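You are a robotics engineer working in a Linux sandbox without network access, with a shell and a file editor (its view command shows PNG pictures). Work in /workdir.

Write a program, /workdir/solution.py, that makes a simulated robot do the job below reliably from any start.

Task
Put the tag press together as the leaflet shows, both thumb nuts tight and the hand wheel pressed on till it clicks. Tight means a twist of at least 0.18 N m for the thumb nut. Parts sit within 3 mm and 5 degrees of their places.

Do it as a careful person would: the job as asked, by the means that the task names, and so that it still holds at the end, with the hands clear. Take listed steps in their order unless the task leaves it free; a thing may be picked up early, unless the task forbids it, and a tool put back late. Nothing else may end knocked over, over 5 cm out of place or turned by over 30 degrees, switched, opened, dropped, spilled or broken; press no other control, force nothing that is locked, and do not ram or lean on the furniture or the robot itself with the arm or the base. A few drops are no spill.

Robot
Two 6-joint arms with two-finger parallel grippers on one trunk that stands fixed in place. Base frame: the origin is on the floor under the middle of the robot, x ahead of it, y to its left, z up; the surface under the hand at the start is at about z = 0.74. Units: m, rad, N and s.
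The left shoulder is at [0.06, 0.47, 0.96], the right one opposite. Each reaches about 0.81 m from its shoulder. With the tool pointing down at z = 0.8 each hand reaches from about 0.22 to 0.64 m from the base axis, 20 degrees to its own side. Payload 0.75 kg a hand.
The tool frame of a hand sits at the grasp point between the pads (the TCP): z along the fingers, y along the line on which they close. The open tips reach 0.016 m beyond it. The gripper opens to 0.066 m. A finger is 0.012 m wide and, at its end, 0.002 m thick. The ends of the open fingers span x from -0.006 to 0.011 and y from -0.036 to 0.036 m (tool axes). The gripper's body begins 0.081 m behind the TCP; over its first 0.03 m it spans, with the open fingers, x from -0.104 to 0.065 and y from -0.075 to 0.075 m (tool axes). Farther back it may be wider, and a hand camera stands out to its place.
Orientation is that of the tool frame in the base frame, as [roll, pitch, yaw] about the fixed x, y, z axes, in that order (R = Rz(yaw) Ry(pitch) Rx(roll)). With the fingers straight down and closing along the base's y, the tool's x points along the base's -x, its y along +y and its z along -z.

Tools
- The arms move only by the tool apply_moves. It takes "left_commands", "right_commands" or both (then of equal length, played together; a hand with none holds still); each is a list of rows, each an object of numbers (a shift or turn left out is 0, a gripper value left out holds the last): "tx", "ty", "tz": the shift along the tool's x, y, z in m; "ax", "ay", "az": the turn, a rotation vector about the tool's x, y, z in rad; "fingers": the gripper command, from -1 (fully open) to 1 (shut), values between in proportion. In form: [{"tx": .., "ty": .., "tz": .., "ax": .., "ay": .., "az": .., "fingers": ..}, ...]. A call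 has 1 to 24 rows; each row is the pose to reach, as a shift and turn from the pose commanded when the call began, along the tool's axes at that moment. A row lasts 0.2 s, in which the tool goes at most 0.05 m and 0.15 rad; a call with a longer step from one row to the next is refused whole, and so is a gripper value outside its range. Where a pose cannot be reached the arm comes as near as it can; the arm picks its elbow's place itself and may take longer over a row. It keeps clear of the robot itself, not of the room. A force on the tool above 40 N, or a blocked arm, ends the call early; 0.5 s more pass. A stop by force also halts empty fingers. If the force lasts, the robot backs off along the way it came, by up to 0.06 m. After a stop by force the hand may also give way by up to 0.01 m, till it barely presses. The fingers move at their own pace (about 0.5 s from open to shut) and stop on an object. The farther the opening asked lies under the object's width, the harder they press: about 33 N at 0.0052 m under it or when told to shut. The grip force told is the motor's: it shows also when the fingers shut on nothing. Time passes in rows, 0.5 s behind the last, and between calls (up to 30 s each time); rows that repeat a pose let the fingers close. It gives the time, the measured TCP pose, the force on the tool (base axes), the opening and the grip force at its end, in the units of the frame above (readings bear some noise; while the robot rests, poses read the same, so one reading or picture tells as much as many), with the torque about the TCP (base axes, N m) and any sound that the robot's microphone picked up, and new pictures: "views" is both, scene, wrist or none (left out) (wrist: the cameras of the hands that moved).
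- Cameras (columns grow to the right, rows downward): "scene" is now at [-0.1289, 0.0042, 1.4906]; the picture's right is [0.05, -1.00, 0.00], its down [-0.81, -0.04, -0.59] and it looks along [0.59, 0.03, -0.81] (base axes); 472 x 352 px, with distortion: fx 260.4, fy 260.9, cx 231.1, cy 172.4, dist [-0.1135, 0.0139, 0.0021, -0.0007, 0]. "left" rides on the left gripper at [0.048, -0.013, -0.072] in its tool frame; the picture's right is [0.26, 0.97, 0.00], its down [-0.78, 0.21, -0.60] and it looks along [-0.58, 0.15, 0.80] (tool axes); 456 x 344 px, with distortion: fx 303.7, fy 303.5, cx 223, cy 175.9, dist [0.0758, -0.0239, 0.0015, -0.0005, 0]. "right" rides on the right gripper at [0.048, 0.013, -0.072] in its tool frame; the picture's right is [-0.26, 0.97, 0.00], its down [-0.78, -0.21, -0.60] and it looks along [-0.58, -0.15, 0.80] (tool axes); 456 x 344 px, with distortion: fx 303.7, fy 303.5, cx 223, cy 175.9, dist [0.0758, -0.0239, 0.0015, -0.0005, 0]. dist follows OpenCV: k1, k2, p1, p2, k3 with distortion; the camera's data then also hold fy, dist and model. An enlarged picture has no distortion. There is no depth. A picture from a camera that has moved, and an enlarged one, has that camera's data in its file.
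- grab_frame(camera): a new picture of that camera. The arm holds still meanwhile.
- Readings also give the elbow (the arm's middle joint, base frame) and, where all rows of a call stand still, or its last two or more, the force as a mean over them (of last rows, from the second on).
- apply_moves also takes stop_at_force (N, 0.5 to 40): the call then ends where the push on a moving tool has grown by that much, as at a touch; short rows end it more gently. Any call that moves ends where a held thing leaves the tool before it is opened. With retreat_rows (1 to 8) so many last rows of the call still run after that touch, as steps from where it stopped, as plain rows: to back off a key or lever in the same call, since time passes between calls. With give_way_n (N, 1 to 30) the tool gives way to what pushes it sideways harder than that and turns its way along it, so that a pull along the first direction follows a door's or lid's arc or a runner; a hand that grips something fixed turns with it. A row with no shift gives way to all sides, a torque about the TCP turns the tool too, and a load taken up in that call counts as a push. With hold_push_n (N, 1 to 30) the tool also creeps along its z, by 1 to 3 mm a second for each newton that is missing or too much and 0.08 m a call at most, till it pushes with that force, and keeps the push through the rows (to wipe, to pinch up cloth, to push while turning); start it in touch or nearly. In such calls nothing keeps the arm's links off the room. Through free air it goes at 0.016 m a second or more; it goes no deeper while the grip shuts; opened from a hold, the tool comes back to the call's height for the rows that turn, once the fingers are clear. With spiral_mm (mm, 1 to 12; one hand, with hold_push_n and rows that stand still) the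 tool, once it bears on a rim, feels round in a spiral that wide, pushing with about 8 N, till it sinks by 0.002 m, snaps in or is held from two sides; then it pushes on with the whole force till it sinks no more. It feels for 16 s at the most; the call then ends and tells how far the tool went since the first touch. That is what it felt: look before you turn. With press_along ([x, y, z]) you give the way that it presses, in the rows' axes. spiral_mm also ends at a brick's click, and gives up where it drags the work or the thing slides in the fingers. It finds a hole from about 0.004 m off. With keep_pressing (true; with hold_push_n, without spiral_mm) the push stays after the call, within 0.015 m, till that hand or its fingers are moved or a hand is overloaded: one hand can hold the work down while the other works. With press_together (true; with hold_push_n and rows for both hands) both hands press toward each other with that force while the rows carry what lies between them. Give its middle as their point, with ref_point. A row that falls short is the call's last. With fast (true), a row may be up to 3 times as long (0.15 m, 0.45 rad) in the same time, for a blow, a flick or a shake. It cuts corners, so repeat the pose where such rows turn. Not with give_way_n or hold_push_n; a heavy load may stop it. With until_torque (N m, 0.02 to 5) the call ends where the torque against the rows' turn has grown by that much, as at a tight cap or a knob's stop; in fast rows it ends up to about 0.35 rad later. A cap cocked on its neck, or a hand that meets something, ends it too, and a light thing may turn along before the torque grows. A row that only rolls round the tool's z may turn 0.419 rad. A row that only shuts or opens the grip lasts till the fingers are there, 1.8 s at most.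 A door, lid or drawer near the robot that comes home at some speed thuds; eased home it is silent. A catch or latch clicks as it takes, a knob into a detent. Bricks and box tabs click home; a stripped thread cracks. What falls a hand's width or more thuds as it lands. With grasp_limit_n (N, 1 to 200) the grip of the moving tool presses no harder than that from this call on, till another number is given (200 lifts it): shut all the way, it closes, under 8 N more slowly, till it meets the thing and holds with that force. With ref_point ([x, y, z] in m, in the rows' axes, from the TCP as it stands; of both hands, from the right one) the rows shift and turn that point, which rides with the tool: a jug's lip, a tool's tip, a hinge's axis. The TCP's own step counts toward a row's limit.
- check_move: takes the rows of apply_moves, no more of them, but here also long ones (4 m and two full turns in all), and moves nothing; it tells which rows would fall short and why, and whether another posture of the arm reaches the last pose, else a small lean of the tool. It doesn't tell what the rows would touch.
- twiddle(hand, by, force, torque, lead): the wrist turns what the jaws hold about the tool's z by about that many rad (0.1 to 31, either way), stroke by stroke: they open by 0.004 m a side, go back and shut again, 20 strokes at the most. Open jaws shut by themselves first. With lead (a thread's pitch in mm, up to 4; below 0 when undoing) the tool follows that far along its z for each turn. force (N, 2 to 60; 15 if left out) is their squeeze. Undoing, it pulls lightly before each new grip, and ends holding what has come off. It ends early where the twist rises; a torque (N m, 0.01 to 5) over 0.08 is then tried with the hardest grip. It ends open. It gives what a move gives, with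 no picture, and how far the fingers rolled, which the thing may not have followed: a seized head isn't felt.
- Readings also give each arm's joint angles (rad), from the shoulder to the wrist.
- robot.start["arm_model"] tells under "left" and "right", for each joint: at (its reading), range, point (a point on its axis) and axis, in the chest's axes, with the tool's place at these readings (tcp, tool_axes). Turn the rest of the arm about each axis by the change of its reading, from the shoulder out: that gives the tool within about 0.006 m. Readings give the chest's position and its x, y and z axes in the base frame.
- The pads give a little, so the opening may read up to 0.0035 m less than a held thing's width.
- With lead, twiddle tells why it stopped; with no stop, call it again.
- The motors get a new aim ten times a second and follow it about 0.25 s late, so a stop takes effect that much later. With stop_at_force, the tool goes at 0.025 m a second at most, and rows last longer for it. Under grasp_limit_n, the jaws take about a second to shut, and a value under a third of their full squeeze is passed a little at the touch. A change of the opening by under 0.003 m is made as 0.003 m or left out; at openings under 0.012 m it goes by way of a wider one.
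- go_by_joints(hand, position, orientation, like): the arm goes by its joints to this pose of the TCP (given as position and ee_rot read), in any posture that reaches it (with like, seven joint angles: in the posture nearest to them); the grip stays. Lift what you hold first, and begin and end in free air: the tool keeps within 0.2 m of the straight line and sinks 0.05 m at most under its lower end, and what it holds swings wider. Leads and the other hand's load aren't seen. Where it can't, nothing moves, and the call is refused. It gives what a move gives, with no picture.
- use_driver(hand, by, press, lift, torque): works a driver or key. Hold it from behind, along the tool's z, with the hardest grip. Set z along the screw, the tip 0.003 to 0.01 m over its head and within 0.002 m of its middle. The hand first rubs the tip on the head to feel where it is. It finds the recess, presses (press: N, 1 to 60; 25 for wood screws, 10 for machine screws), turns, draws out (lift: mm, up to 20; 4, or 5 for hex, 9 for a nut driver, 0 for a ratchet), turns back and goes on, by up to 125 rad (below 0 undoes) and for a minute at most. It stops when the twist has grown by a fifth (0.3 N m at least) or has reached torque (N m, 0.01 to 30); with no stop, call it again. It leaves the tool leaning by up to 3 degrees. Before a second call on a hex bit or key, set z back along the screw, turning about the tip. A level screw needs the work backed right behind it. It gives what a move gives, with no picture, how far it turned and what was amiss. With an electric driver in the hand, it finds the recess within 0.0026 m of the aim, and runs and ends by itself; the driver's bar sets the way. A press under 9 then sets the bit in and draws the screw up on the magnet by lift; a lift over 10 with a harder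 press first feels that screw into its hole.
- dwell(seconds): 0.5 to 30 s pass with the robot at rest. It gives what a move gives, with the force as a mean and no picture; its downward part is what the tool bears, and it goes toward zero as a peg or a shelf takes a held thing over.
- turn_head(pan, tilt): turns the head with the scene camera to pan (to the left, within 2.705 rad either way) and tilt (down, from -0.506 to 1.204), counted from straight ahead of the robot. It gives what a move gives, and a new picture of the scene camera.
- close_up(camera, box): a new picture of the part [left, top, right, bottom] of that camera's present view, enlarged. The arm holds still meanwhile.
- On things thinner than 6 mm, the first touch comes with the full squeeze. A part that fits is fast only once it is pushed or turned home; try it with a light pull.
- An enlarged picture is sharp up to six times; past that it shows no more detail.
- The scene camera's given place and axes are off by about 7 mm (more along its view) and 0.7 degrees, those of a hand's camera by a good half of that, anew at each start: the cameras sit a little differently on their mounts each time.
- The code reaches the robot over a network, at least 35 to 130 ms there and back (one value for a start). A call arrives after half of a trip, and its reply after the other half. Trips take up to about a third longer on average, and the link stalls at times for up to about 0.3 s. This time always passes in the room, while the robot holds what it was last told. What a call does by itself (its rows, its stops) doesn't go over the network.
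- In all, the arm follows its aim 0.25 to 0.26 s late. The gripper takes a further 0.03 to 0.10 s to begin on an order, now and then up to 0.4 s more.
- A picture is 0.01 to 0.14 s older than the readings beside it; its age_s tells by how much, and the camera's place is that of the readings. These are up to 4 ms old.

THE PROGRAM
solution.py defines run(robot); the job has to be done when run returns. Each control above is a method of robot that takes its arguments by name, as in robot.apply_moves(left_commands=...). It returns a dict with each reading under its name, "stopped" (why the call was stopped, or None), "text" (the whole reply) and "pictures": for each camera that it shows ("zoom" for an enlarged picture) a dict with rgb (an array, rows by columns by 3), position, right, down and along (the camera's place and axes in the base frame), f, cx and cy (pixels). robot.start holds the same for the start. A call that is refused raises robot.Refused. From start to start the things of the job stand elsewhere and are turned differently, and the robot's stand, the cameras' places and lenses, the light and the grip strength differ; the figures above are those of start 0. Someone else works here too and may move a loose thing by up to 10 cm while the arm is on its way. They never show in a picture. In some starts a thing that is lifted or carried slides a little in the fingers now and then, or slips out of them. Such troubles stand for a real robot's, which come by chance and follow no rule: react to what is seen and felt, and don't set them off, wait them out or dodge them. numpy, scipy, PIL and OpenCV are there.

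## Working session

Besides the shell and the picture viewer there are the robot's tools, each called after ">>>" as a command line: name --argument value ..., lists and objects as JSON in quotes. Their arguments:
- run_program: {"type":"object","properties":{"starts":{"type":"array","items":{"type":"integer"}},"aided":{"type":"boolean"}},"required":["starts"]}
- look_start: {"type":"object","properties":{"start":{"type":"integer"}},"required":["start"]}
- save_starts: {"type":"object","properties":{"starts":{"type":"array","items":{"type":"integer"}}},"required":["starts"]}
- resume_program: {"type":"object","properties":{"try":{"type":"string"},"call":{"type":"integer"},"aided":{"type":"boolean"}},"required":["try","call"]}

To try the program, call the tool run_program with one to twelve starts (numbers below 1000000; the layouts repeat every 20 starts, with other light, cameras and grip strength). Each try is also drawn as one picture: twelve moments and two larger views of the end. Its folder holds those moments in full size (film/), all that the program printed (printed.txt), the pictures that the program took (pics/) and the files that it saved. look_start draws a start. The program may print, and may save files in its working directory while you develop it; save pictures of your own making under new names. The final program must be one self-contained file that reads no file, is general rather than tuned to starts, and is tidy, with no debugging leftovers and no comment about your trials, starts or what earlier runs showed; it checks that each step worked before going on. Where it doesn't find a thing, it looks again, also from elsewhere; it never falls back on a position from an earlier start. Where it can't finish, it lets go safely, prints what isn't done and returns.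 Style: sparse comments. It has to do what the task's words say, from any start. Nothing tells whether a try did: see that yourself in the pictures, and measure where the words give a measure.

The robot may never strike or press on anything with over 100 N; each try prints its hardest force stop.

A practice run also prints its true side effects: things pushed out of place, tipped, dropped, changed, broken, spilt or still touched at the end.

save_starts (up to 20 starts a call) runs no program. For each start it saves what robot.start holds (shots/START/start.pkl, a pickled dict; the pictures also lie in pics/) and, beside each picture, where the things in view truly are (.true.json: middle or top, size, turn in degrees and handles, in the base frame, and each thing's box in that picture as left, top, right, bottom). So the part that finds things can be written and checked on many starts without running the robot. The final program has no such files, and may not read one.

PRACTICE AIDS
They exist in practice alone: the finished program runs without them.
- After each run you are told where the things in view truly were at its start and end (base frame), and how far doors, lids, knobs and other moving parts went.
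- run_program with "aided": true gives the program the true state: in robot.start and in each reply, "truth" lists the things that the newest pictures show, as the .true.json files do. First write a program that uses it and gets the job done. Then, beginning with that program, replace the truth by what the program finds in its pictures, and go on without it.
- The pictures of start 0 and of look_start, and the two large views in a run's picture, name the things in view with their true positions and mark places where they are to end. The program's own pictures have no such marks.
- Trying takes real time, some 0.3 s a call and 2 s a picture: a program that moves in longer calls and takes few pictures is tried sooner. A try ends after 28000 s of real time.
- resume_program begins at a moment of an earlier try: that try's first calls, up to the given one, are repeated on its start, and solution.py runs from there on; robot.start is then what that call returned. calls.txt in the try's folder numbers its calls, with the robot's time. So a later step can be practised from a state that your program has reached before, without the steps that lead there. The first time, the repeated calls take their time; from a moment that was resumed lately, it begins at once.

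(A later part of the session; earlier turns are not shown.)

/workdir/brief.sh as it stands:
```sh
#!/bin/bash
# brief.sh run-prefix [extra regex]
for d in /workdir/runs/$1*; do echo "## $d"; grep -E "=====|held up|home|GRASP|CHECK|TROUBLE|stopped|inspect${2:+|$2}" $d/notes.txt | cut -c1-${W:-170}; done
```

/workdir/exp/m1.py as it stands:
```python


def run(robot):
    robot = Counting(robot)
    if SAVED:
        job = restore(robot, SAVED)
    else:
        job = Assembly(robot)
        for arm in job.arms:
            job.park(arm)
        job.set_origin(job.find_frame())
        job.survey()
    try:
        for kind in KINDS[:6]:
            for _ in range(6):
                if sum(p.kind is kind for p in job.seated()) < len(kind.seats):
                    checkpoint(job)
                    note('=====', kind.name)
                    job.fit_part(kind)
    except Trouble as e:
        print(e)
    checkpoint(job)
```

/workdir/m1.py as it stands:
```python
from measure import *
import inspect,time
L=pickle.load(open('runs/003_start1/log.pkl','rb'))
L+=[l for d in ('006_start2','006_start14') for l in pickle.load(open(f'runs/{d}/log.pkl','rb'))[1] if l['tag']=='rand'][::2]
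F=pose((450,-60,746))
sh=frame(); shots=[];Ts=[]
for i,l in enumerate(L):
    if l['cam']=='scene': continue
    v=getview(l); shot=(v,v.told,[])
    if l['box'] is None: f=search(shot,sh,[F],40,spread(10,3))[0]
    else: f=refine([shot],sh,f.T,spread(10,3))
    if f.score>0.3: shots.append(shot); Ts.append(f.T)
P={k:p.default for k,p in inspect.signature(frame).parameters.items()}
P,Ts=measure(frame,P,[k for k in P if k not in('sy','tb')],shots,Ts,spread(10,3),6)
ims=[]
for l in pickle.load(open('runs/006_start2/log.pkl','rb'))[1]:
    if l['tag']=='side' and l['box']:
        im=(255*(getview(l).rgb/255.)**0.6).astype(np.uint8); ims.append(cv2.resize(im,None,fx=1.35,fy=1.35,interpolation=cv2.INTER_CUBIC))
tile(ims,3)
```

```bash
cd /workdir; ./brief.sh 016 'PLAN' | sed 's/ grip .*//'
```

```text
## /workdir/runs/016_start1
CHECKPOINT 7 t 7.50 cpu 19.30
===== forked bearing
PLAN forked bearing right 3.93 1 seat [  0. -43.  50.]
GRASP forked bearing miss [ 0.99  1.53 -1.92 -0.11 -0.04 -0.08] after [ 1.24  1.57 -1.63 -0.09 -0.27 -0.14] width 19.40 20.40 30.10
  home [ 0.2  -0.11  0.6   0.08  0.   -0.95]
  [s024_inspect] 0.71 135 [ 0.4 -0.2  1.2 -0.  -0.4 -0.8]
CHECKPOINT 58 t 109.10 cpu 26.72
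===== forked bearing
PLAN forked bearing left 4.66 1 seat [ 0. 43. 50.]
GRASP forked bearing miss [ 0.76 -0.58 -1.19 -0.04  0.06  0.04] after [ 0.31 -0.5   1.01 -0.04 -0.18  0.05] width 19.30 20.40 30.20
  held up 74.78 0
  home [-0.55 -0.32  0.79 -0.23 -0.32  0.36]
  [s046_inspect] 0.60 133 [-1.3 -0.2  2.4  0.2  3.1  0. ]
CHECKPOINT 117 t 206.60 cpu 33.72
===== black roller
PLAN black roller left 7.82 1 seat [ 0.  0. 39.]
GRASP black roller miss [ 0.8   0.1   0.24 -0.02  0.16 -0.12] after [ 1.    0.1   0.27 -0.04  0.16 -0.  ] width 27.20 28 30.10
  held up 46.34 0
  held up 6.67 0
  home [-0.17 -0.55 -0.42  0.29 -0.25  0.36]
  [s060_inspect] 0.78 85 [ 0.3 -0.4 -2.1  0.2  0.   0.1]
CHECKPOINT 168 t 281.80 cpu 42.85
===== bed plate
PLAN bed plate left 7.24 1 seat [ 0.  0. 57.]
GRASP bed plate miss [-0.27  1.01  0.62  0.02 -0.19 -0.07] after [ 0.37 -0.39  1.14  0.2   0.02 -0.44] width 57.20 58 29.80
  home [ 3.65 -0.46 -1.41 -0.68  0.22  0.03]
  [s070_inspect] 0.81 158 [ 4.5 -0.1 -1.1  0.3  0.2 -0.2]
CHECKPOINT 206 t 341.90 cpu 47.07
===== steel roller
PLAN steel roller left 4.39 1 seat [ 0.  0. 75.]
GRASP steel roller miss [ 1.06 -0.52 -0.15  0.01  0.05  0.04] after [ 1.46 -0.71  0.02  0.16  0.17  0.09] width 27.50 28 29.80
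  home [ 0.45 -0.97 -0.52 -1.14 -0.38 -0.47]
  [s080_inspect] 0.50 148 [-0.3 -1.5 -0.2 -0.8 -0.  -0.2]
CHECKPOINT 242 t 393.10 cpu 51.87
===== brass block
PLAN brass block right 3.71 1 seat [  0.  -43.   89.5]
GRASP brass block miss [-0.49 -2.3  -0.92  0.28 -0.13  0.05] after [-0.06 -2.81 -0.9   0.28  0.08 -0.19] width 19.60 20.40 30.30
  held up 5.37 0
  held up 7.62 1
  held up 7.93 2
  held up 19.35 3
  held up 19.60 4
  held up 19.77 5
  held up 27.77 6
  held up 29.38 7
  held up 35.75 8
  home [ 0.12  0.16 -0.15 -0.59 -0.46 -0.11]
  [s097_inspect] 0.70 153 [ 0.  -0.1  0.1 -1.4  0.8 -0.4]
CHECKPOINT 317 t 502.90 cpu 60.19
===== brass block
PLAN brass block right 4.33 1 seat [ 0.  43.  89.5]
GRASP brass block miss [ 0.8  -0.79  0.39 -0.03 -0.01  0.18] after [ 0.6  -0.78  0.64 -0.03 -0.13  0.19] width 19.60 20.40 30.00
  held up 18.33 0
  home [ 0.25  0.24  0.39  0.34 -0.09 -0.02]
  [s107_inspect] 0.81 144 [0.3 0.7 0.9 3.9 0.7 0. ]
CHECKPOINT 357 t 555.90 cpu 64.31
===== bridge
PLAN bridge right 2.91 1 seat [  0.   0. 104.]
GRASP bridge miss [ 0.88  1.74 -0.61 -0.32  0.28  0.26] after [ 1.18  1.75 -0.06 -0.4   0.39  0.38] width 55.30 56 29.30
  home [-0.1  -0.35 -0.95  0.23  0.04  0.13]
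  [s115_inspect] 0.81 120 [-0.1 -0.2 -0.7  0.4  0.1  0.3]
CHECKPOINT 390 t 602.60 cpu 67.33
## /workdir/runs/016_start4
CHECKPOINT 7 t 7.90 cpu 14.72
===== forked bearing
PLAN forked bearing left 2.54 1 seat [ 0. 43. 50.]
GRASP forked bearing miss [ 0.03  0.52  1.   -0.27  0.25  0.07] after [-0.05  0.12  1.09 -0.15  0.14  0.07] width 19.20 20.40 32.80
  home [-0.11  0.17  0.61 -0.3  -0.06 -0.01]
  [s024_inspect] 0.66 122 [0.1 0.2 1.2 0.  0.1 0.6]
CHECKPOINT 55 t 99.90 cpu 21.64
===== forked bearing
PLAN forked bearing left 3.30 1 seat [  0. -43.  50.]
GRASP forked bearing miss [ 0.28 -0.04 -0.65  0.13  0.3  -0.21] after [ 0.6   0.03 -0.29  0.05  0.3  -0.05] width 19.20 20.40 33.20
  home [ 0.07  0.2   0.18 -0.48  0.08  0.23]
  [s033_inspect] 0.58 135 [ 0.1  0.4  1.  -0.1 -0.2  0.1]
CHECKPOINT 95 t 153.10 cpu 25.16
===== black roller
PLAN black roller left 3.37 1 seat [ 0.  0. 39.]
GRASP black roller miss [-0.16  1.7   1.58 -0.26 -0.24 -0.4 ] after [-0.14  0.41  1.47  0.08 -0.18 -0.28] width 27.00 28 33.10
  home [-0.44  0.5  -1.1  -0.46  0.04  0.16]
  [s042_inspect] 0.83 78 [ 0.3  1.2 -1.4 -1.  -0.  -0. ]
CHECKPOINT 134 t 207.30 cpu 30.18
===== bed plate
PLAN bed plate left 4.60 1 seat [ 0.  0. 57.]
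GRASP bed plate miss [-0.44 -0.44  4.7   0.05  0.14  0.27] after [-0.53  0.17  5.19 -0.07  0.14  0.33] width 57.30 58 33.40
  held up 4.43 0
  held up 4.29 1
  held up 4.61 2
  held up 5.26 3
  held up 5.15 4
  held up 4.60 5
  held up 4.78 6
  held up 4.32 7
  held up 4.96 8
  held up 4.77 9
  held up 4.40 10
  held up 4.32 11
  held up 4.41 12
CHECKPOINT 229 t 341.90 cpu 36.09
```

```bash
cd /workdir && wc -l src/* exp/m1.py && cat build.sh resume.sh brief.sh show.sh
```

```text
  202 src/a_geom.py
   45 src/a_hooks.py
   95 src/b_view.py
  104 src/c_fit.py
  116 src/d_shapes.py
   97 src/d_zkinds.py
   61 src/e_kin.py
  214 src/f_arm.py
  141 src/g_scene.py
  201 src/h_bench.py
  141 src/i_plan.py
  160 src/j_steps.py
   22 exp/m1.py
 1599 total
#!/bin/bash
# usage: build.sh main.py  -> solution.py = src/[a-y]_*.py + main
cd /workdir; cat src/[a-y]_*.py "$@" > solution.py; python3 -m py_compile solution.py
#!/bin/bash
# resume.sh RUN N main.py
cd /workdir; d=$(ls -d runs/$1* | head -1)
python3 -c "
import base64,zlib;print('SAVED = zlib.decompress(base64.b64decode(%r))  #dev'%base64.b64encode(zlib.compress(open('$d/ckpt_$2.pkl','rb').read())))" > tmp/saved.py
./build.sh tmp/saved.py $3; echo $d
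#!/bin/bash
# brief.sh run-prefix [extra regex]
for d in /workdir/runs/$1*; do echo "## $d"; grep -E "=====|held up|home|GRASP|CHECK|TROUBLE|stopped|inspect${2:+|$2}" $d/notes.txt | cut -c1-${W:-170}; done
#!/bin/bash
# show.sh run from to [cols] [scale]
d=$(ls -d /workdir/runs/$1* | head -1); f=""
for i in $(seq $2 $3); do f="$f $(ls $d/s$(printf %03d $i)_*.jpg 2>/dev/null)"; done
python3 /workdir/montage.py /workdir/tmp/a.png ${4:-3} ${5:-0.75} $f
```

```bash
cd /workdir && cat src/a_geom.py src/a_hooks.py src/b_view.py src/d_shapes.py src/d_zkinds.py
```

```text
"""Puts the tag press together. Lengths are in mm except in the calls to the robot."""
import cv2
import numpy as np
from scipy.optimize import least_squares
from scipy.spatial import ConvexHull
from scipy.spatial.transform import Rotation

DEG = np.pi / 180
EX, EY, EZ = np.eye(3)
DOWN = np.diag([-1.0, 1.0, -1.0])


# ---------------------------------------------------------------- poses

def rot(v):
    return cv2.Rodrigues(np.asarray(v, float))[0]


def rotvec(R):
    return Rotation.from_matrix(R[:3, :3]).as_rotvec()


def pose(p=(0, 0, 0), R=None):
    T = np.eye(4)
    T[:3, 3] = p
    if R is not None:
        T[:3, :3] = R
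    return T


def turn(axis, angle):
    return pose(R=rot(np.asarray(axis, float) * angle))


def raised(T, height):
    return pose((0, 0, height)) @ T


def backed(T, distance):
    """A tool pose drawn back along its fingers."""
    return T @ pose((0, 0, -distance))


def inv(T):
    return pose(-T[:3, :3].T @ T[:3, 3], T[:3, :3].T)


def apply(T, P):
    return np.asarray(P, float) @ T[:3, :3].T + T[:3, 3]


def unit(v):
    v = np.asarray(v, float)
    return v / (np.linalg.norm(v, axis=-1, keepdims=True) + 1e-12)


def wrap(a, period=2 * np.pi):
    return (a + period / 2) % period - period / 2


def twist(T):
    return np.r_[T[:3, 3], rotvec(T)]


def screw(x):
    return pose(x[:3], rot(x[3:]))


def offset(T, base):
    """The shift and the turn, in the outer axes, that take the pose base to T."""
    return np.r_[T[:3, 3] - base[:3, 3], rotvec(T[:3, :3] @ base[:3, :3].T)]


def nudged(T, x):
    return pose(T[:3, 3] + x[:3], rot(x[3:]) @ T[:3, :3])


def yaw_of(T):
    return np.arctan2(T[1, 0], T[0, 0])


def tilt_of(T):
    return np.arccos(np.clip(T[2, 2], -1, 1))


def align(a, b):
    """The smallest rotation that takes direction a to direction b."""
    a, b = unit(a), unit(b)
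    c = np.cross(a, b)
    return rot(unit(c) * np.arctan2(np.linalg.norm(c), a @ b))


# ---------------------------------------------------------------- solids

class Solid:
    """A convex polyhedron. A smooth one shows only its outline, a plain one no edges at all."""

    def __init__(self, points, kind='sharp'):
        self.points = np.asarray(points, float)
        hull = ConvexHull(self.points)
        eq = hull.equations
        self.planes = eq[np.unique(eq.round(4), axis=0, return_index=True)[1]]
        self.faces, self.kind, self.round = hull.simplices, kind, None
        self.lines = []
        for i, (face, near) in enumerate(zip(hull.simplices, hull.neighbors)):
            for k, j in enumerate(near):
                if kind != 'plain' and j > i and eq[i, :3] @ eq[j, :3] < 0.999:
                    self.lines.append((*self.points[np.delete(face, k)], eq[i, :3], eq[j, :3]))


def box(x, y, z, kind='sharp'):
    return Solid([(a, b, c) for a in x for b in y for c in z], kind)


def circle(centre, axis, radius, n):
    """Points on a circle and the tangents there."""
    R = align(EZ, axis) if axis[2] > -0.99 else np.diag([1., -1, -1])
    a = (np.arange(n) + 0.5) * 2 * np.pi / n
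    out = np.c_[np.cos(a), np.sin(a), 0 * a] @ R.T
    return np.asarray(centre, float) + radius * out, np.cross(axis, out)


def cylinder(a, b, radius, end_radius=None):
    a, b = np.asarray(a, float), np.asarray(b, float)
    radii = radius, end_radius or radius
    axis = unit(b - a)
    s = Solid(np.vstack([circle(c, axis, r, 16)[0] for c, r in zip((a, b), radii)]), 'plain')
    s.round = a, b, radii
    return s


class Shape:
    """A union of solids, with sample points on its true edges. Rings are further round edges."""

    def __init__(self, solids, rings=(), pitch=2.0):
        self.solids, self.pitch = solids, pitch
        self.planes = np.vstack([s.planes for s in solids])
        self.first = np.cumsum([0] + [len(s.planes) for s in solids[:-1]])
        self.points = np.vstack([s.points for s in solids])
        self.low, self.high = self.points.min(0), self.points.max(0)
        rings, rows = list(rings), [np.zeros((0, 13))]
        for s in solids:
            for a, b, n1, n2 in s.lines:
                n = max(1, int(np.linalg.norm(b - a) / pitch))
                p = a + (b - a) * ((np.arange(n) + 0.5) / n)[:, None]
                smooth = s.kind == 'smooth' or n1 @ n2 > 0.85
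                rows.append(np.c_[p, np.tile(np.r_[unit(b - a), n1, n2, smooth], (n, 1))])
            if s.round:
                a, b, radii = s.round
                rings += [(c, unit(b - a), r) for c, r in zip((a, b), radii)]
        rows = np.vstack(rows)
        P, D, u = rows[:, :3], rows[:, 3:6], rows[:, 6:9]
        filled = sum(self.holds(P + 0.2 * (np.cos(a) * u + np.sin(a) * np.cross(D, u))).astype(int)
                     for a in (np.arange(16) + 0.5) * np.pi / 8)
        rows = [rows[np.where(rows[:, 12] > 0, filled <= 8, (filled != 8) & (filled < 15))]]
        for c, axis, r in rings:
            p, d = circle(c, np.asarray(axis, float), r, max(12, int(2 * np.pi * r / pitch)))
            rows.append(np.c_[p, d, np.zeros((len(p), 7))])
        self.rows = np.vstack(rows)

    def depth(self, P):
        """About how far the points lie outside the shape (below 0: inside)."""
        d = P @ self.planes[:, :3].T + self.planes[:, 3]
        return np.maximum.reduceat(d, self.first, axis=1).min(axis=1)

    def holds(self, P):
        return self.depth(P) < 0

    def hides(self, eye, P, grow=-0.15):
        """Which points are hidden from the eye by this shape."""
        n = self.planes[:, :3].astype(np.float32)
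        gap = (grow - self.planes[:, 3] - self.planes[:, :3] @ eye).astype(np.float32)
        rate = (P - eye).astype(np.float32) @ n.T
        rate[rate == 0] = 1e-9
        t = gap / rate
        enter = np.maximum.reduceat(np.where(rate < 0, t, 0), self.first, axis=1)
        leave = np.minimum.reduceat(np.where(rate > 0, t, 1), self.first, axis=1)
        return (np.maximum(enter, 0) < np.minimum(leave, 1)).any(axis=1)

    def edges(self, eye):
        """The edge and outline samples that the shape itself doesn't hide from the eye."""
        rows = self.rows
        facing = [((eye - rows[:, :3]) * rows[:, k:k + 3]).sum(1) for k in (6, 9)]
        rows = rows[(rows[:, 12] == 0) | (facing[0] * facing[1] < 0)]
        P, D = [rows[:, :3]], [rows[:, 3:6]]
        for s in self.solids:
            if s.round:
                a, b, (ra, rb) = s.round
                axis = unit(b - a)
                off = (eye - a) - axis * ((eye - a) @ axis)
                c = ra / (np.linalg.norm(off) + 1e-9)
                if c < 0.9:
                    n = max(1, int(np.linalg.norm(b - a) / self.pitch))
                    k = ((np.arange(n) + 0.5) / n)[:, None]
                    for sign in (-1, 1):
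                        out = c * unit(off) + sign * np.sqrt(1 - c * c) * np.cross(axis, unit(off))
                        p, q = a + ra * out, b + rb * out
                        P.append(p + (q - p) * k)
                        D.append(np.tile(unit(q - p), (n, 1)))
        P, D = np.vstack(P), np.vstack(D)
        seen = ~self.hides(eye, P)
        return P[seen], D[seen]
import pickle, time  #dev
LOG = []; np.set_printoptions(suppress=True)  #dev
def note(*a):  #dev
    with open('notes.txt', 'a') as f: f.write(' '.join(np.array2string(x, precision=2, suppress_small=True, max_line_width=200) if isinstance(x, np.ndarray) else f'{x:.2f}' if isinstance(x, (float, np.floating)) else str(x) for x in a) + '\n')  #dev
def tw(T): return twist(T) * [1, 1, 1, 1 / DEG, 1 / DEG, 1 / DEG]  #dev
def snap(tag, view, cam, items, text=''):  #dev
    im = cv2.resize((255 * (view.rgb / 255.) ** 0.7).astype(np.uint8), None, fx=1.5, fy=1.5, interpolation=cv2.INTER_CUBIC)  #dev
    for k, it in enumerate(items):  #dev
        b = inv(cam); P, uv, n = view.outline(it[0], b @ it[1], [(s, b @ U, g) for s, U, g in (it[2] if len(it) > 2 else ())])  #dev
        for q in uv: cv2.circle(im, (int(round((q[0] + .5) * 1.5 - .5)), int(round((q[1] + .5) * 1.5 - .5))), 1, [(0, 255, 0), (0, 255, 255), (255, 255, 0), (255, 128, 0), (255, 255, 255), (0, 128, 255)][k % 6], -1)  #dev
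    n = len(LOG); LOG.append(tag); cv2.putText(im, f'{n} {tag} {text}', (4, 16), 0, 0.5, (255, 255, 0))  #dev
    cv2.imwrite(f's{n:03d}_{tag}.jpg', im[:, :, ::-1], [cv2.IMWRITE_JPEG_QUALITY, 92]); note(f'  [s{n:03d}_{tag}]', text)  #dev
import io, base64, zlib  #dev
SAVED = None  #dev
class Counting:  #dev
    def __init__(s, r): s.r, s.n, s.start, s.Refused, s.t = r, 0, r.start, r.Refused, 0  #dev
    def __getattr__(s, k):  #dev
        def f(**kw):  #dev
            s.n += 1; out = getattr(s.r, k)(**kw); s.t = out.get('t', s.t); return out  #dev
        return f  #dev
def _names():  #dev
    N = {k: v for k, v in globals().items() if isinstance(v, (type, Kind, Shape))}  #dev
    for i, k in enumerate(KINDS):  #dev
        N[f'stand{i}'] = k.stand or k  #dev
        N.update({f'grip{i}_{j}': g for j, g in enumerate(k.grips)})  #dev
    return N  #dev
def checkpoint(job):  #dev
    ids = {id(v): k for k, v in _names().items()}; ids[id(job.robot)] = 'robot'  #dev
    class P(pickle.Pickler):  #dev
        def persistent_id(s, o): return ids.get(id(o))  #dev
        def reducer_override(s, o):  #dev
            if type(o) is View: return _rebuild, (View, {k: v for k, v in vars(o).items() if k not in ('rgb', 'tone', '_maps')})  #dev
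            if type(o) is Arm: return _rebuild, (Arm, {**vars(o), '_hands': {}, 'reply': {}})  #dev
            return NotImplemented  #dev
    ids[id(_rebuild)] = '_rebuild'  #dev
    with open(f'ckpt_{job.robot.n}.pkl', 'wb') as f: P(f).dump((job, job.robot.n))  #dev
    note('CHECKPOINT', job.robot.n, 't', job.robot.t, 'cpu', time.process_time())  #dev
def _rebuild(c, d):  #dev
    o = c.__new__(c); o.__dict__.update(d); return o  #dev
def restore(robot, data):  #dev
    N = {**_names(), 'robot': robot, '_rebuild': _rebuild}  #dev
    class U(pickle.Unpickler):  #dev
        def persistent_load(s, k): return N[k]  #dev
    job, robot.n = U(io.BytesIO(data)).load()  #dev
    return job  #dev


# ---------------------------------------------------------------- pictures

class View:
    """One picture. Poses that go with it are in the camera's axes: right, down, along."""

    def __init__(self, pic):
        self.rgb = np.asarray(pic['rgb'])[..., :3].astype(np.uint8)
        self.h, self.w = self.rgb.shape[:2]
        self.f = np.array([pic['f'], pic.get('fy', pic['f'])], float)
        self.c = np.array([pic['cx'], pic['cy']], float)
        self.dist = np.asarray(pic.get('dist', np.zeros(5)), float)
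        R = Rotation.from_matrix(np.array([pic['right'], pic['down'], pic['along']]).T).as_matrix()
        self.told = pose(1000 * np.asarray(pic['position'], float), R)
        smooth = cv2.GaussianBlur(self.rgb.astype(np.float32), (0, 0), 0.7)
        log = np.log(smooth + 12)
        r, g, b = np.moveaxis(log, 2, 0)
        self.tone = np.dstack([(r + g + b) / 3, 1.2 * (r - g), 1.2 * (g - b)]).astype(np.float32)
        self._maps = {}

    def project(self, P):
        z = np.maximum(P[..., 2], 1.0)
        x, y = P[..., 0] / z, P[..., 1] / z
        k1, k2, p1, p2, k3 = self.dist
        r2 = np.minimum(x * x + y * y, 2.0)
        k = 1 + r2 * (k1 + r2 * (k2 + r2 * k3))
        return np.stack([x * k + 2 * p1 * x * y + p2 * (r2 + 2 * x * x),
                         y * k + p1 * (r2 + 2 * y * y) + 2 * p2 * x * y], -1) * self.f + self.c

    def rays(self, uv):
        K = np.array([[self.f[0], 0, self.c[0]], [0, self.f[1], self.c[1]], [0, 0, 1]])
        xy = cv2.undistortPoints(np.asarray(uv, float).reshape(-1, 1, 2), K, self.dist)[:, 0]
        return np.c_[xy, np.ones(len(xy))]

    def inside(self, uv, margin=3):
        return ((uv >= margin) & (uv <= [self.w - 1 - margin, self.h - 1 - margin])).all(-1)

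    def sample(self, image, uv):
        uv = uv.astype(np.float32)
        return cv2.remap(image, uv[..., 0], uv[..., 1], cv2.INTER_LINEAR, borderMode=cv2.BORDER_REPLICATE)

    def widened(self, blur):
        """Edge strength from 0 to 1 for eight directions of the normal, spread over blur pixels."""
        if blur not in self._maps:
            gx = cv2.Sobel(self.tone, cv2.CV_32F, 1, 0, scale=0.125)
            gy = cv2.Sobel(self.tone, cv2.CV_32F, 0, 1, scale=0.125)
            disc = cv2.getStructuringElement(cv2.MORPH_ELLIPSE, (2 * blur + 1, 2 * blur + 1))
            maps = []
            for a in np.arange(8) * np.pi / 8:
                c, s = float(np.cos(a)), float(np.sin(a))
                across, along = np.linalg.norm(gx * c + gy * s, axis=2), np.linalg.norm(gy * c - gx * s, axis=2)
                e = cv2.GaussianBlur(np.maximum(across - 1.5 * along, 0), (0, 0), 0.8)
                e = cv2.GaussianBlur(cv2.dilate(e / (e + 0.02), disc), (0, 0), blur / 2)
                maps.append(np.pad(e, 1, constant_values=0.2))
            self._maps[blur] = np.array(maps)
        return self._maps[blur]

    def outline(self, shape, T, others=()):
        """Visible edge samples of a shape at pose T: model points, pixels and unit normals."""
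        P, D = shape.edges(inv(T)[:3, 3])
        C = apply(T, P)
        uv = self.project(C)
        keep = (C[:, 2] > 15) & self.inside(uv)
        for other, U, grow in others:
            if keep.any():
                back = inv(U)
                keep[keep] = ~other.hides(back[:3, 3], apply(back, C[keep]), grow)
        P, D, C, uv = P[keep], D[keep], C[keep], uv[keep]
        d = self.project(C + 0.5 * D @ T[:3, :3].T) - uv
        size = np.linalg.norm(d, axis=1)
        keep = size * C[:, 2] / self.f[0] > 0.15
        return P[keep], uv[keep], (d / (size[:, None] + 1e-9))[keep][:, ::-1] * [1, -1]

    def find_edges(self, uv, normal, reach):
        """Offsets and strengths of the three strongest edges along each normal."""
        s = np.arange(-reach - 2, reach + 3)
        line = uv[:, None] + normal[:, None] * s[None, :, None]
        side = (normal[:, ::-1] * [1, -1])[:, None]
        tone = sum(self.sample(self.tone, line + k * side) for k in (-1.5, 0, 1.5)) / 3
        g = np.linalg.norm(tone[:, 2:] - tone[:, :-2], axis=2) / 2
        a, b, c = g[:, :-2], g[:, 1:-1], g[:, 2:]
        peak = np.where((b >= a) & (b > c), b, 0)
        offset = s[2:-2] + 0.5 * (a - c) / np.minimum(a - 2 * b + c, -1e-9)
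        best = np.argsort(-peak, axis=1)[:, :3]
        return np.take_along_axis(offset, best, 1), np.take_along_axis(peak, best, 1)

    def cover(self, shape, T):
        """The pixels that a shape covers."""
        mask = np.zeros((self.h, self.w), np.uint8)
        for s in shape.solids:
            C = apply(T, s.points)
            if C[:, 2].min() > 5:
                cv2.fillConvexPoly(mask, cv2.convexHull(np.round(self.project(C) * 4).astype(np.int32)), 1, shift=2)
        return mask > 0


# ---------------------------------------------------------------- the things, as drawn in the leaflet

SIDES = (-1, 1)
TABLE_HEIGHT, BOARD_THICKNESS = 740.0, 6.0
POST_TOP, STUD_TOP, STUD = 100.0, 121.5, np.array([20.0, -43.0])
SILL, REST, SHAFT = 24.0, 53.0, 5.0


def frame_shape():
    arc = np.arange(4) * np.pi / 6
    solids = [Solid([(i * (82.8 + 1.8 * np.cos(u) * np.cos(v)), j * (59.8 + 1.8 * np.cos(u) * np.sin(v)),
                      6 + k * (4.2 + 1.8 * np.sin(u)))
                     for i in SIDES for j in SIDES for k in SIDES for u in arc for v in arc[::3]], 'smooth')]
    for j in SIDES:
        x, y = j * STUD
        solids += [box((-12.3, 12.3), (36 * j, 50 * j), (12, SILL)),
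                   cylinder((x, y, POST_TOP), (x, y, STUD_TOP - 0.8), 3.8),
                   cylinder((x, y, STUD_TOP - 0.8), (x, y, STUD_TOP), 3.8, 3.0)]
        for i in SIDES:
            solids += [Solid([(i * x, j * y, z) for x in (12.3, 28) for y in (36, 50) for z in (12, 98.1)]
                             + [(i * x, j * y, POST_TOP) for x in (13.7, 28) for y in (37.4, 48.6)]),
                       box((34.2 * i, 81.5 * i), (20.2 * j, 33.2 * j), (12, REST)),
                       box((62 * i, 81.5 * i), (29.4 * j, 33.2 * j), (REST, 55.6))]
    return Shape(solids, pitch=2.5)


def flanges(z):
    return [box((12 * i, 16 * i), (7.3 * j, 10.2 * j), z) for i in SIDES for j in SIDES]


def bearing_shape():
    prongs = [Solid([(i * x, y, z) for x in (5.2, 12) for y in (-10.2, 10.2) for z in (-26, 23.8)]
                    + [(i * x, y, 26) for x in (7.4, 12) for y in (-10.2, 10.2)]) for i in SIDES]
    return Shape(prongs + flanges((-26, 26)) + [box((-5.2, 5.2), (-10.2, 10.2), (-26, -16))], pitch=1.5)


def roller_shape(reach):
    return Shape([cylinder((0, -31.7, 0), (0, 31.7, 0), 14), cylinder((0, 0.3 - reach, 0), (0, -31.7, 0), SHAFT),
                  cylinder((0, 31.7, 0), (0, 56.7, 0), SHAFT)], pitch=1.5)


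def nut_shape():
    body = Solid([(14 * np.cos(a), 14 * np.sin(a), z) for a in np.arange(12) * np.pi / 6 for z in (-4, 8)])
    return Shape([body, cylinder((0, 0, -8), (0, 0, -4), 8)], [((0, 0, 8 * k), EZ, 4.3) for k in SIDES], pitch=1)


def wheel_shape():
    return Shape([cylinder((0, 0, -22), (0, 0, -6), 10), cylinder((0, 0, -6), (0, 0, 4.2), 27),
                  cylinder((0, 0, 4.2), (0, 0, 6), 27, 25.2)], [((0, 0, 6), EZ, 20)], pitch=1.5)


def plate_shape(x, y, holes=()):
    return Shape([box((-x, x), (-y, y), (-4, 4))], [((*c, 4), EZ, 4.7) for c in holes], pitch=2)


FRAME = frame_shape()
BOARD_HALF, BOARD_MIDDLE = np.array([145.0, 280.0]), np.array([-10.0, 0.0])
BOARD = Shape([box(*(BOARD_MIDDLE + np.outer(SIDES, BOARD_HALF)).T, (-BOARD_THICKNESS, 0))], pitch=5)
WORK_AREA = Shape([box((-400, 165), (-700, 700), (-BOARD_THICKNESS, 0), 'plain')])
WORLD = np.eye(4)
LEVELS = -BOARD_THICKNESS, 0, 12, REST + 8, POST_TOP + 8
LEAFLET_FOOT, LEAFLET_LEAN = 154.0, 0.36


# ---------------------------------------------------------------- the hand

PAD = np.array([2.9, 0.0, 8.0])
FULL_OPENING = 66.0


def finger_tip(side, width, kind):
    return Solid([(x, side * (width / 2 + 0.2 + y), 16 - 40 * d) for d in (0, 1)
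                  for x in (-2.1 - 13.1 * d, 7.9 + 10.7 * d) for y in (3.2 * d, 1.1 + 12.6 * d)], kind)


def finger_tips(width):
    shape = Shape([finger_tip(j, width, 'smooth') for j in SIDES], pitch=0.8)
    shape.rows = shape.rows[shape.rows[:, 2] > -4]
    return shape


def finger_solids(width):
    solids = []
    for j in SIDES:
        w = width / 2
        solids += [finger_tip(j, width, 'plain'),
                   Solid([(x, j * (w + y), -24) for x in (-15.2, 18.6) for y in (3.2, 17)]
                         + [(x, j * (w + y), -36) for x in (-19.5, 22) for y in (4.2, 23)]
                         + [(x, j * (w + y), -54) for x in (-26, 24) for y in (5.6, 27)], 'plain'),
                   Solid([(x, j * (w + y), z) for y in (5, 26.5)
                          for x, z in ((20, -33), (29, -39), (32.5, -46), (31, -53), (20, -58))], 'plain'),
                   box((-19, 25), (j * (w + 5.6), j * (w + 27)), (-80, -54), 'plain')]
    return solids


def palm_solids(camera):
    x, y, z = camera
    return [box((-21, 27), (-76, 76), (-110, -79), 'plain'), box((-30, 35), (-45, 45), (-110, -88), 'plain'),
            box((20, x + 15), (y - 12, y + 12), (z - 17, z + 7), 'plain'),
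            box((-106, -30), (-24, 24), (-145, -96), 'plain'), box((-32, 32), (-28, 28), (-215, -110), 'plain')]


def surface_points(solids, pitch):
    """Points on the solids' faces, about pitch apart."""
    out = []
    for s in solids:
        for a, b, c in s.points[s.faces]:
            n = int(max(np.linalg.norm(b - a), np.linalg.norm(c - a), np.linalg.norm(c - b)) / pitch * 2) + 1
            u, v = np.meshgrid(np.arange(n + 1), np.arange(n + 1))
            keep = u + v <= n
            out.append(a + np.outer(u[keep] / n, b - a) + np.outer(v[keep] / n, c - a))
    P = np.vstack(out)
    P = P[np.unique(np.round(P / pitch), axis=0, return_index=True)[1]]
    return np.vstack([P] + [s.points for s in solids])


# ---------------------------------------------------------------- kinds of parts

class Grip:
    """The tool's pose in a part's axes: pads at centre, closing along across, fingers along toward."""

    def __init__(self, centre, across, toward, width, cost=0.0):
        across, toward = unit(across), unit(toward)
        self.T = pose(centre, np.c_[np.cross(across, toward), across, toward]) @ pose(-PAD)
        self.width, self.cost = width, cost


def grips(centres, across, toward, width, tilts):
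    """Grips at each (centre, cost), tilted about the closing line, with the hand either way round."""
    return [Grip(c, way * np.asarray(across), rot(np.asarray(across) * tilt * DEG) @ toward, width, cost)
            for c, cost in centres for tilt in tilts for way in SIDES]


def turns(axis, count):
    return [turn(axis, 2 * np.pi * k / count) for k in range(count)]


class Kind:
    """A kind of part. Its twins are the turns that change nothing, its lies the ways it can rest on a top.

    It goes into a seat along way, past rims that begin so many mm short of the seat. It may lie ready on a stand.
    """

    def __init__(self, name, shape, colour, twins, lies, grips, seats, rims, way=-EZ, stand=None, lift=0.0):
        self.name, self.shape, self.grips, self.stand, self.lift = name, shape, grips, stand, lift
        self.seats, self.rims, self.way = seats, rims, way
        self.colour, self.twins = np.array(colour), np.array(twins)
        self.lies = [pose((0, 0, -apply(T, shape.points)[:, 2].min())) @ T for T in lies]
        self.radius = np.linalg.norm(shape.points, axis=1).max()
        self.points = surface_points(shape.solids, 4)
        self.tools = self.twins[None] @ np.array([g.T for g in grips])[:, None]

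    def yaws(self, lie, step):
        """Turns about the vertical that give different looks."""
        turned = lie @ self.twins @ inv(lie)
        return np.arange(0, 2 * np.pi / (turned[:, 2, 2] > 0.999).sum() - 1e-6, step * DEG)

    def nearest(self, T, like):
        """The twin of a pose that is turned least against another pose."""
        return T @ self.twins[np.einsum('ij,nji->n', like[:3, :3].T @ T[:3, :3], self.twins[:, :3, :3]).argmax()]

    def levelled(self, T):
        """The nearest pose that lies flat (on a top at height 0), and the angle to it."""
        ups = np.array([(lie @ self.twins)[:, 2, :3] for lie in self.lies])
        i, j = np.unravel_index((ups @ T[2, :3]).argmax(), ups.shape[:2])
        up = T[:3, :3] @ ups[i, j]
        return pose((*T[:2, 3], self.lies[i][2, 3]), align(up, EZ) @ T[:3, :3]), np.arccos(min(up[2], 1))


class Part:
    def __init__(self, kind, T):
        self.kind, self.T, self.seat = kind, T, None


UPRIGHT, ON_SIDE, ON_END, UPSIDE_DOWN = np.eye(4), turn(EX, np.pi / 2), turn(EY, np.pi / 2), turn(EX, np.pi)
HALF_TURN = turns(EZ, 2)
TILTS = range(-60, 61, 5)
ROLLER_GRIPS = [((0, y, 2.5), abs(y) / 40) for y in (-20, -10, 0, 10, 20)]
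RAILS = Shape([box((-17, 17), (-16, 16), (0, 4), 'plain')])
GREY, STEEL = ((-0.23, -0.08, -0.11), (0.35, 0.05, 0.05)), ((-0.28, -0.09, -0.15), (0.45, 0.08, 0.09))
BLACK, BRASS = ((-0.78, -0.08, -0.19), (0.22, 0.07, 0.08)), ((-0.36, 0.13, 0.38), (0.35, 0.08, 0.15))
PINK, RED = ((-0.3, 0.53, -0.33), (0.35, 0.14, 0.08)), ((-0.43, 0.9, -0.31), (0.35, 0.2, 0.1))
TEAL = (-0.05, -0.37, -0.11), (0.3, 0.1, 0.07)

BEARING = Kind('forked bearing', bearing_shape(), GREY, HALF_TURN, [UPRIGHT, ON_SIDE, ON_END, UPSIDE_DOWN],
               grips([((10, 0, 16), 0), ((-10, 0, 16), 0)], EY, -EZ, 20.4, TILTS)
               + grips([((9, 0, -12), 1)], EY, -EX, 20.4, TILTS)
               + grips([((0, 7, 12), 1.5), ((0, 7, -12), 1.5)], EX, -EY, 32, TILTS),
               [pose((0, 43 * j, SILL + 26)) for j in SIDES], [POST_TOP - SILL])
BLACK_ROLLER = Kind('black roller', roller_shape(57), BLACK, [a @ b for a in turns(EY, 36) for b in HALF_TURN], [UPRIGHT],
                    grips(ROLLER_GRIPS, EX, -EZ, 28, range(0, 56, 5)), [pose((0, 0, SILL + 10 + SHAFT))], [66, 51, 42, 9], stand=RAILS)
BED = Kind('bed plate', plate_shape(78, 29), TEAL, HALF_TURN, [UPRIGHT],
           grips([((x, 0, 6), (-x - 35) / 30) for x in (-35, -45, -55)], EY, -EZ, 58, TILTS),
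           [pose((0, 0, REST + 4))], [48, 23, 3], stand=Shape([box((-55, 55), (-28, 28), (0, 10), 'plain')]), lift=10)
STEEL_ROLLER = Kind('steel roller', roller_shape(78), STEEL, turns(EY, 36), [UPRIGHT],
                    grips(ROLLER_GRIPS, EX, -EZ, 28, range(-55, 56, 5)), [pose((0, 0, REST + 22))], [30, 15, 6], stand=RAILS)
BLOCK = Kind('brass block', Shape([box((-12, 12), (-10.2, 10.2), (-9.5, 9.5))] + flanges((-9.5, 9.5)), pitch=1), BRASS,
             [a @ b for a in HALF_TURN for b in turns(EX, 2)], [UPRIGHT, ON_SIDE, ON_END],
             grips([((0, 0, 4), 0), ((0, 0, 8), 0.3), ((0, 0, 10.5), 0.8), ((-7, 0, 9), 0.8)], EY, -EZ, 20.4, TILTS)
             + grips([((6, 0, 0), 1)], EY, -EX, 20.4, range(0, 31, 5))
             + grips([((0, 7, 3), 1), ((0, 7, -3), 1)], EX, -EY, 32, range(0, 56, 5)),
             [pose((0, 43 * j, REST + 22 + SHAFT + 9.5)) for j in SIDES], [20.5, 9])
BRIDGE = Kind('bridge', plate_shape(28, 52, [STUD, -STUD]), PINK, HALF_TURN, [UPRIGHT],
              grips([((0, y, z), -y / 40 + z / 10) for y in (0, -12, -24) for z in (2, 7)], EX, -EZ, 56, TILTS),
              [pose((0, 0, POST_TOP + 4))], [STUD_TOP - POST_TOP], stand=Shape([box((-27, 27), (-45, 45), (0, 10), 'plain')]), lift=10)
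NUT = Kind('thumb nut', nut_shape(), BLACK, turns(EZ, 12), [UPRIGHT, ON_SIDE, UPSIDE_DOWN],
           grips([((0, 0, 4), 0)], rot(EZ * 15 * DEG) @ EY, -EZ, 27, range(0, 51, 5)),
           [pose((*(j * STUD), POST_TOP + 16)) for j in SIDES], [STUD_TOP - POST_TOP - 8])
WHEEL = Kind('hand wheel', wheel_shape(), RED, turns(EZ, 24), [UPRIGHT, turn(EX, 45 * DEG), UPSIDE_DOWN],
             grips([((0, 0, 0), 0)], EY, -EZ, 54, range(0, 91, 5)), [pose((0, -86, REST + 22)) @ turn(EX, np.pi / 2)], [14], EY)
KINDS = BEARING, BLACK_ROLLER, BED, STEEL_ROLLER, BLOCK, BRIDGE, NUT, WHEEL
```

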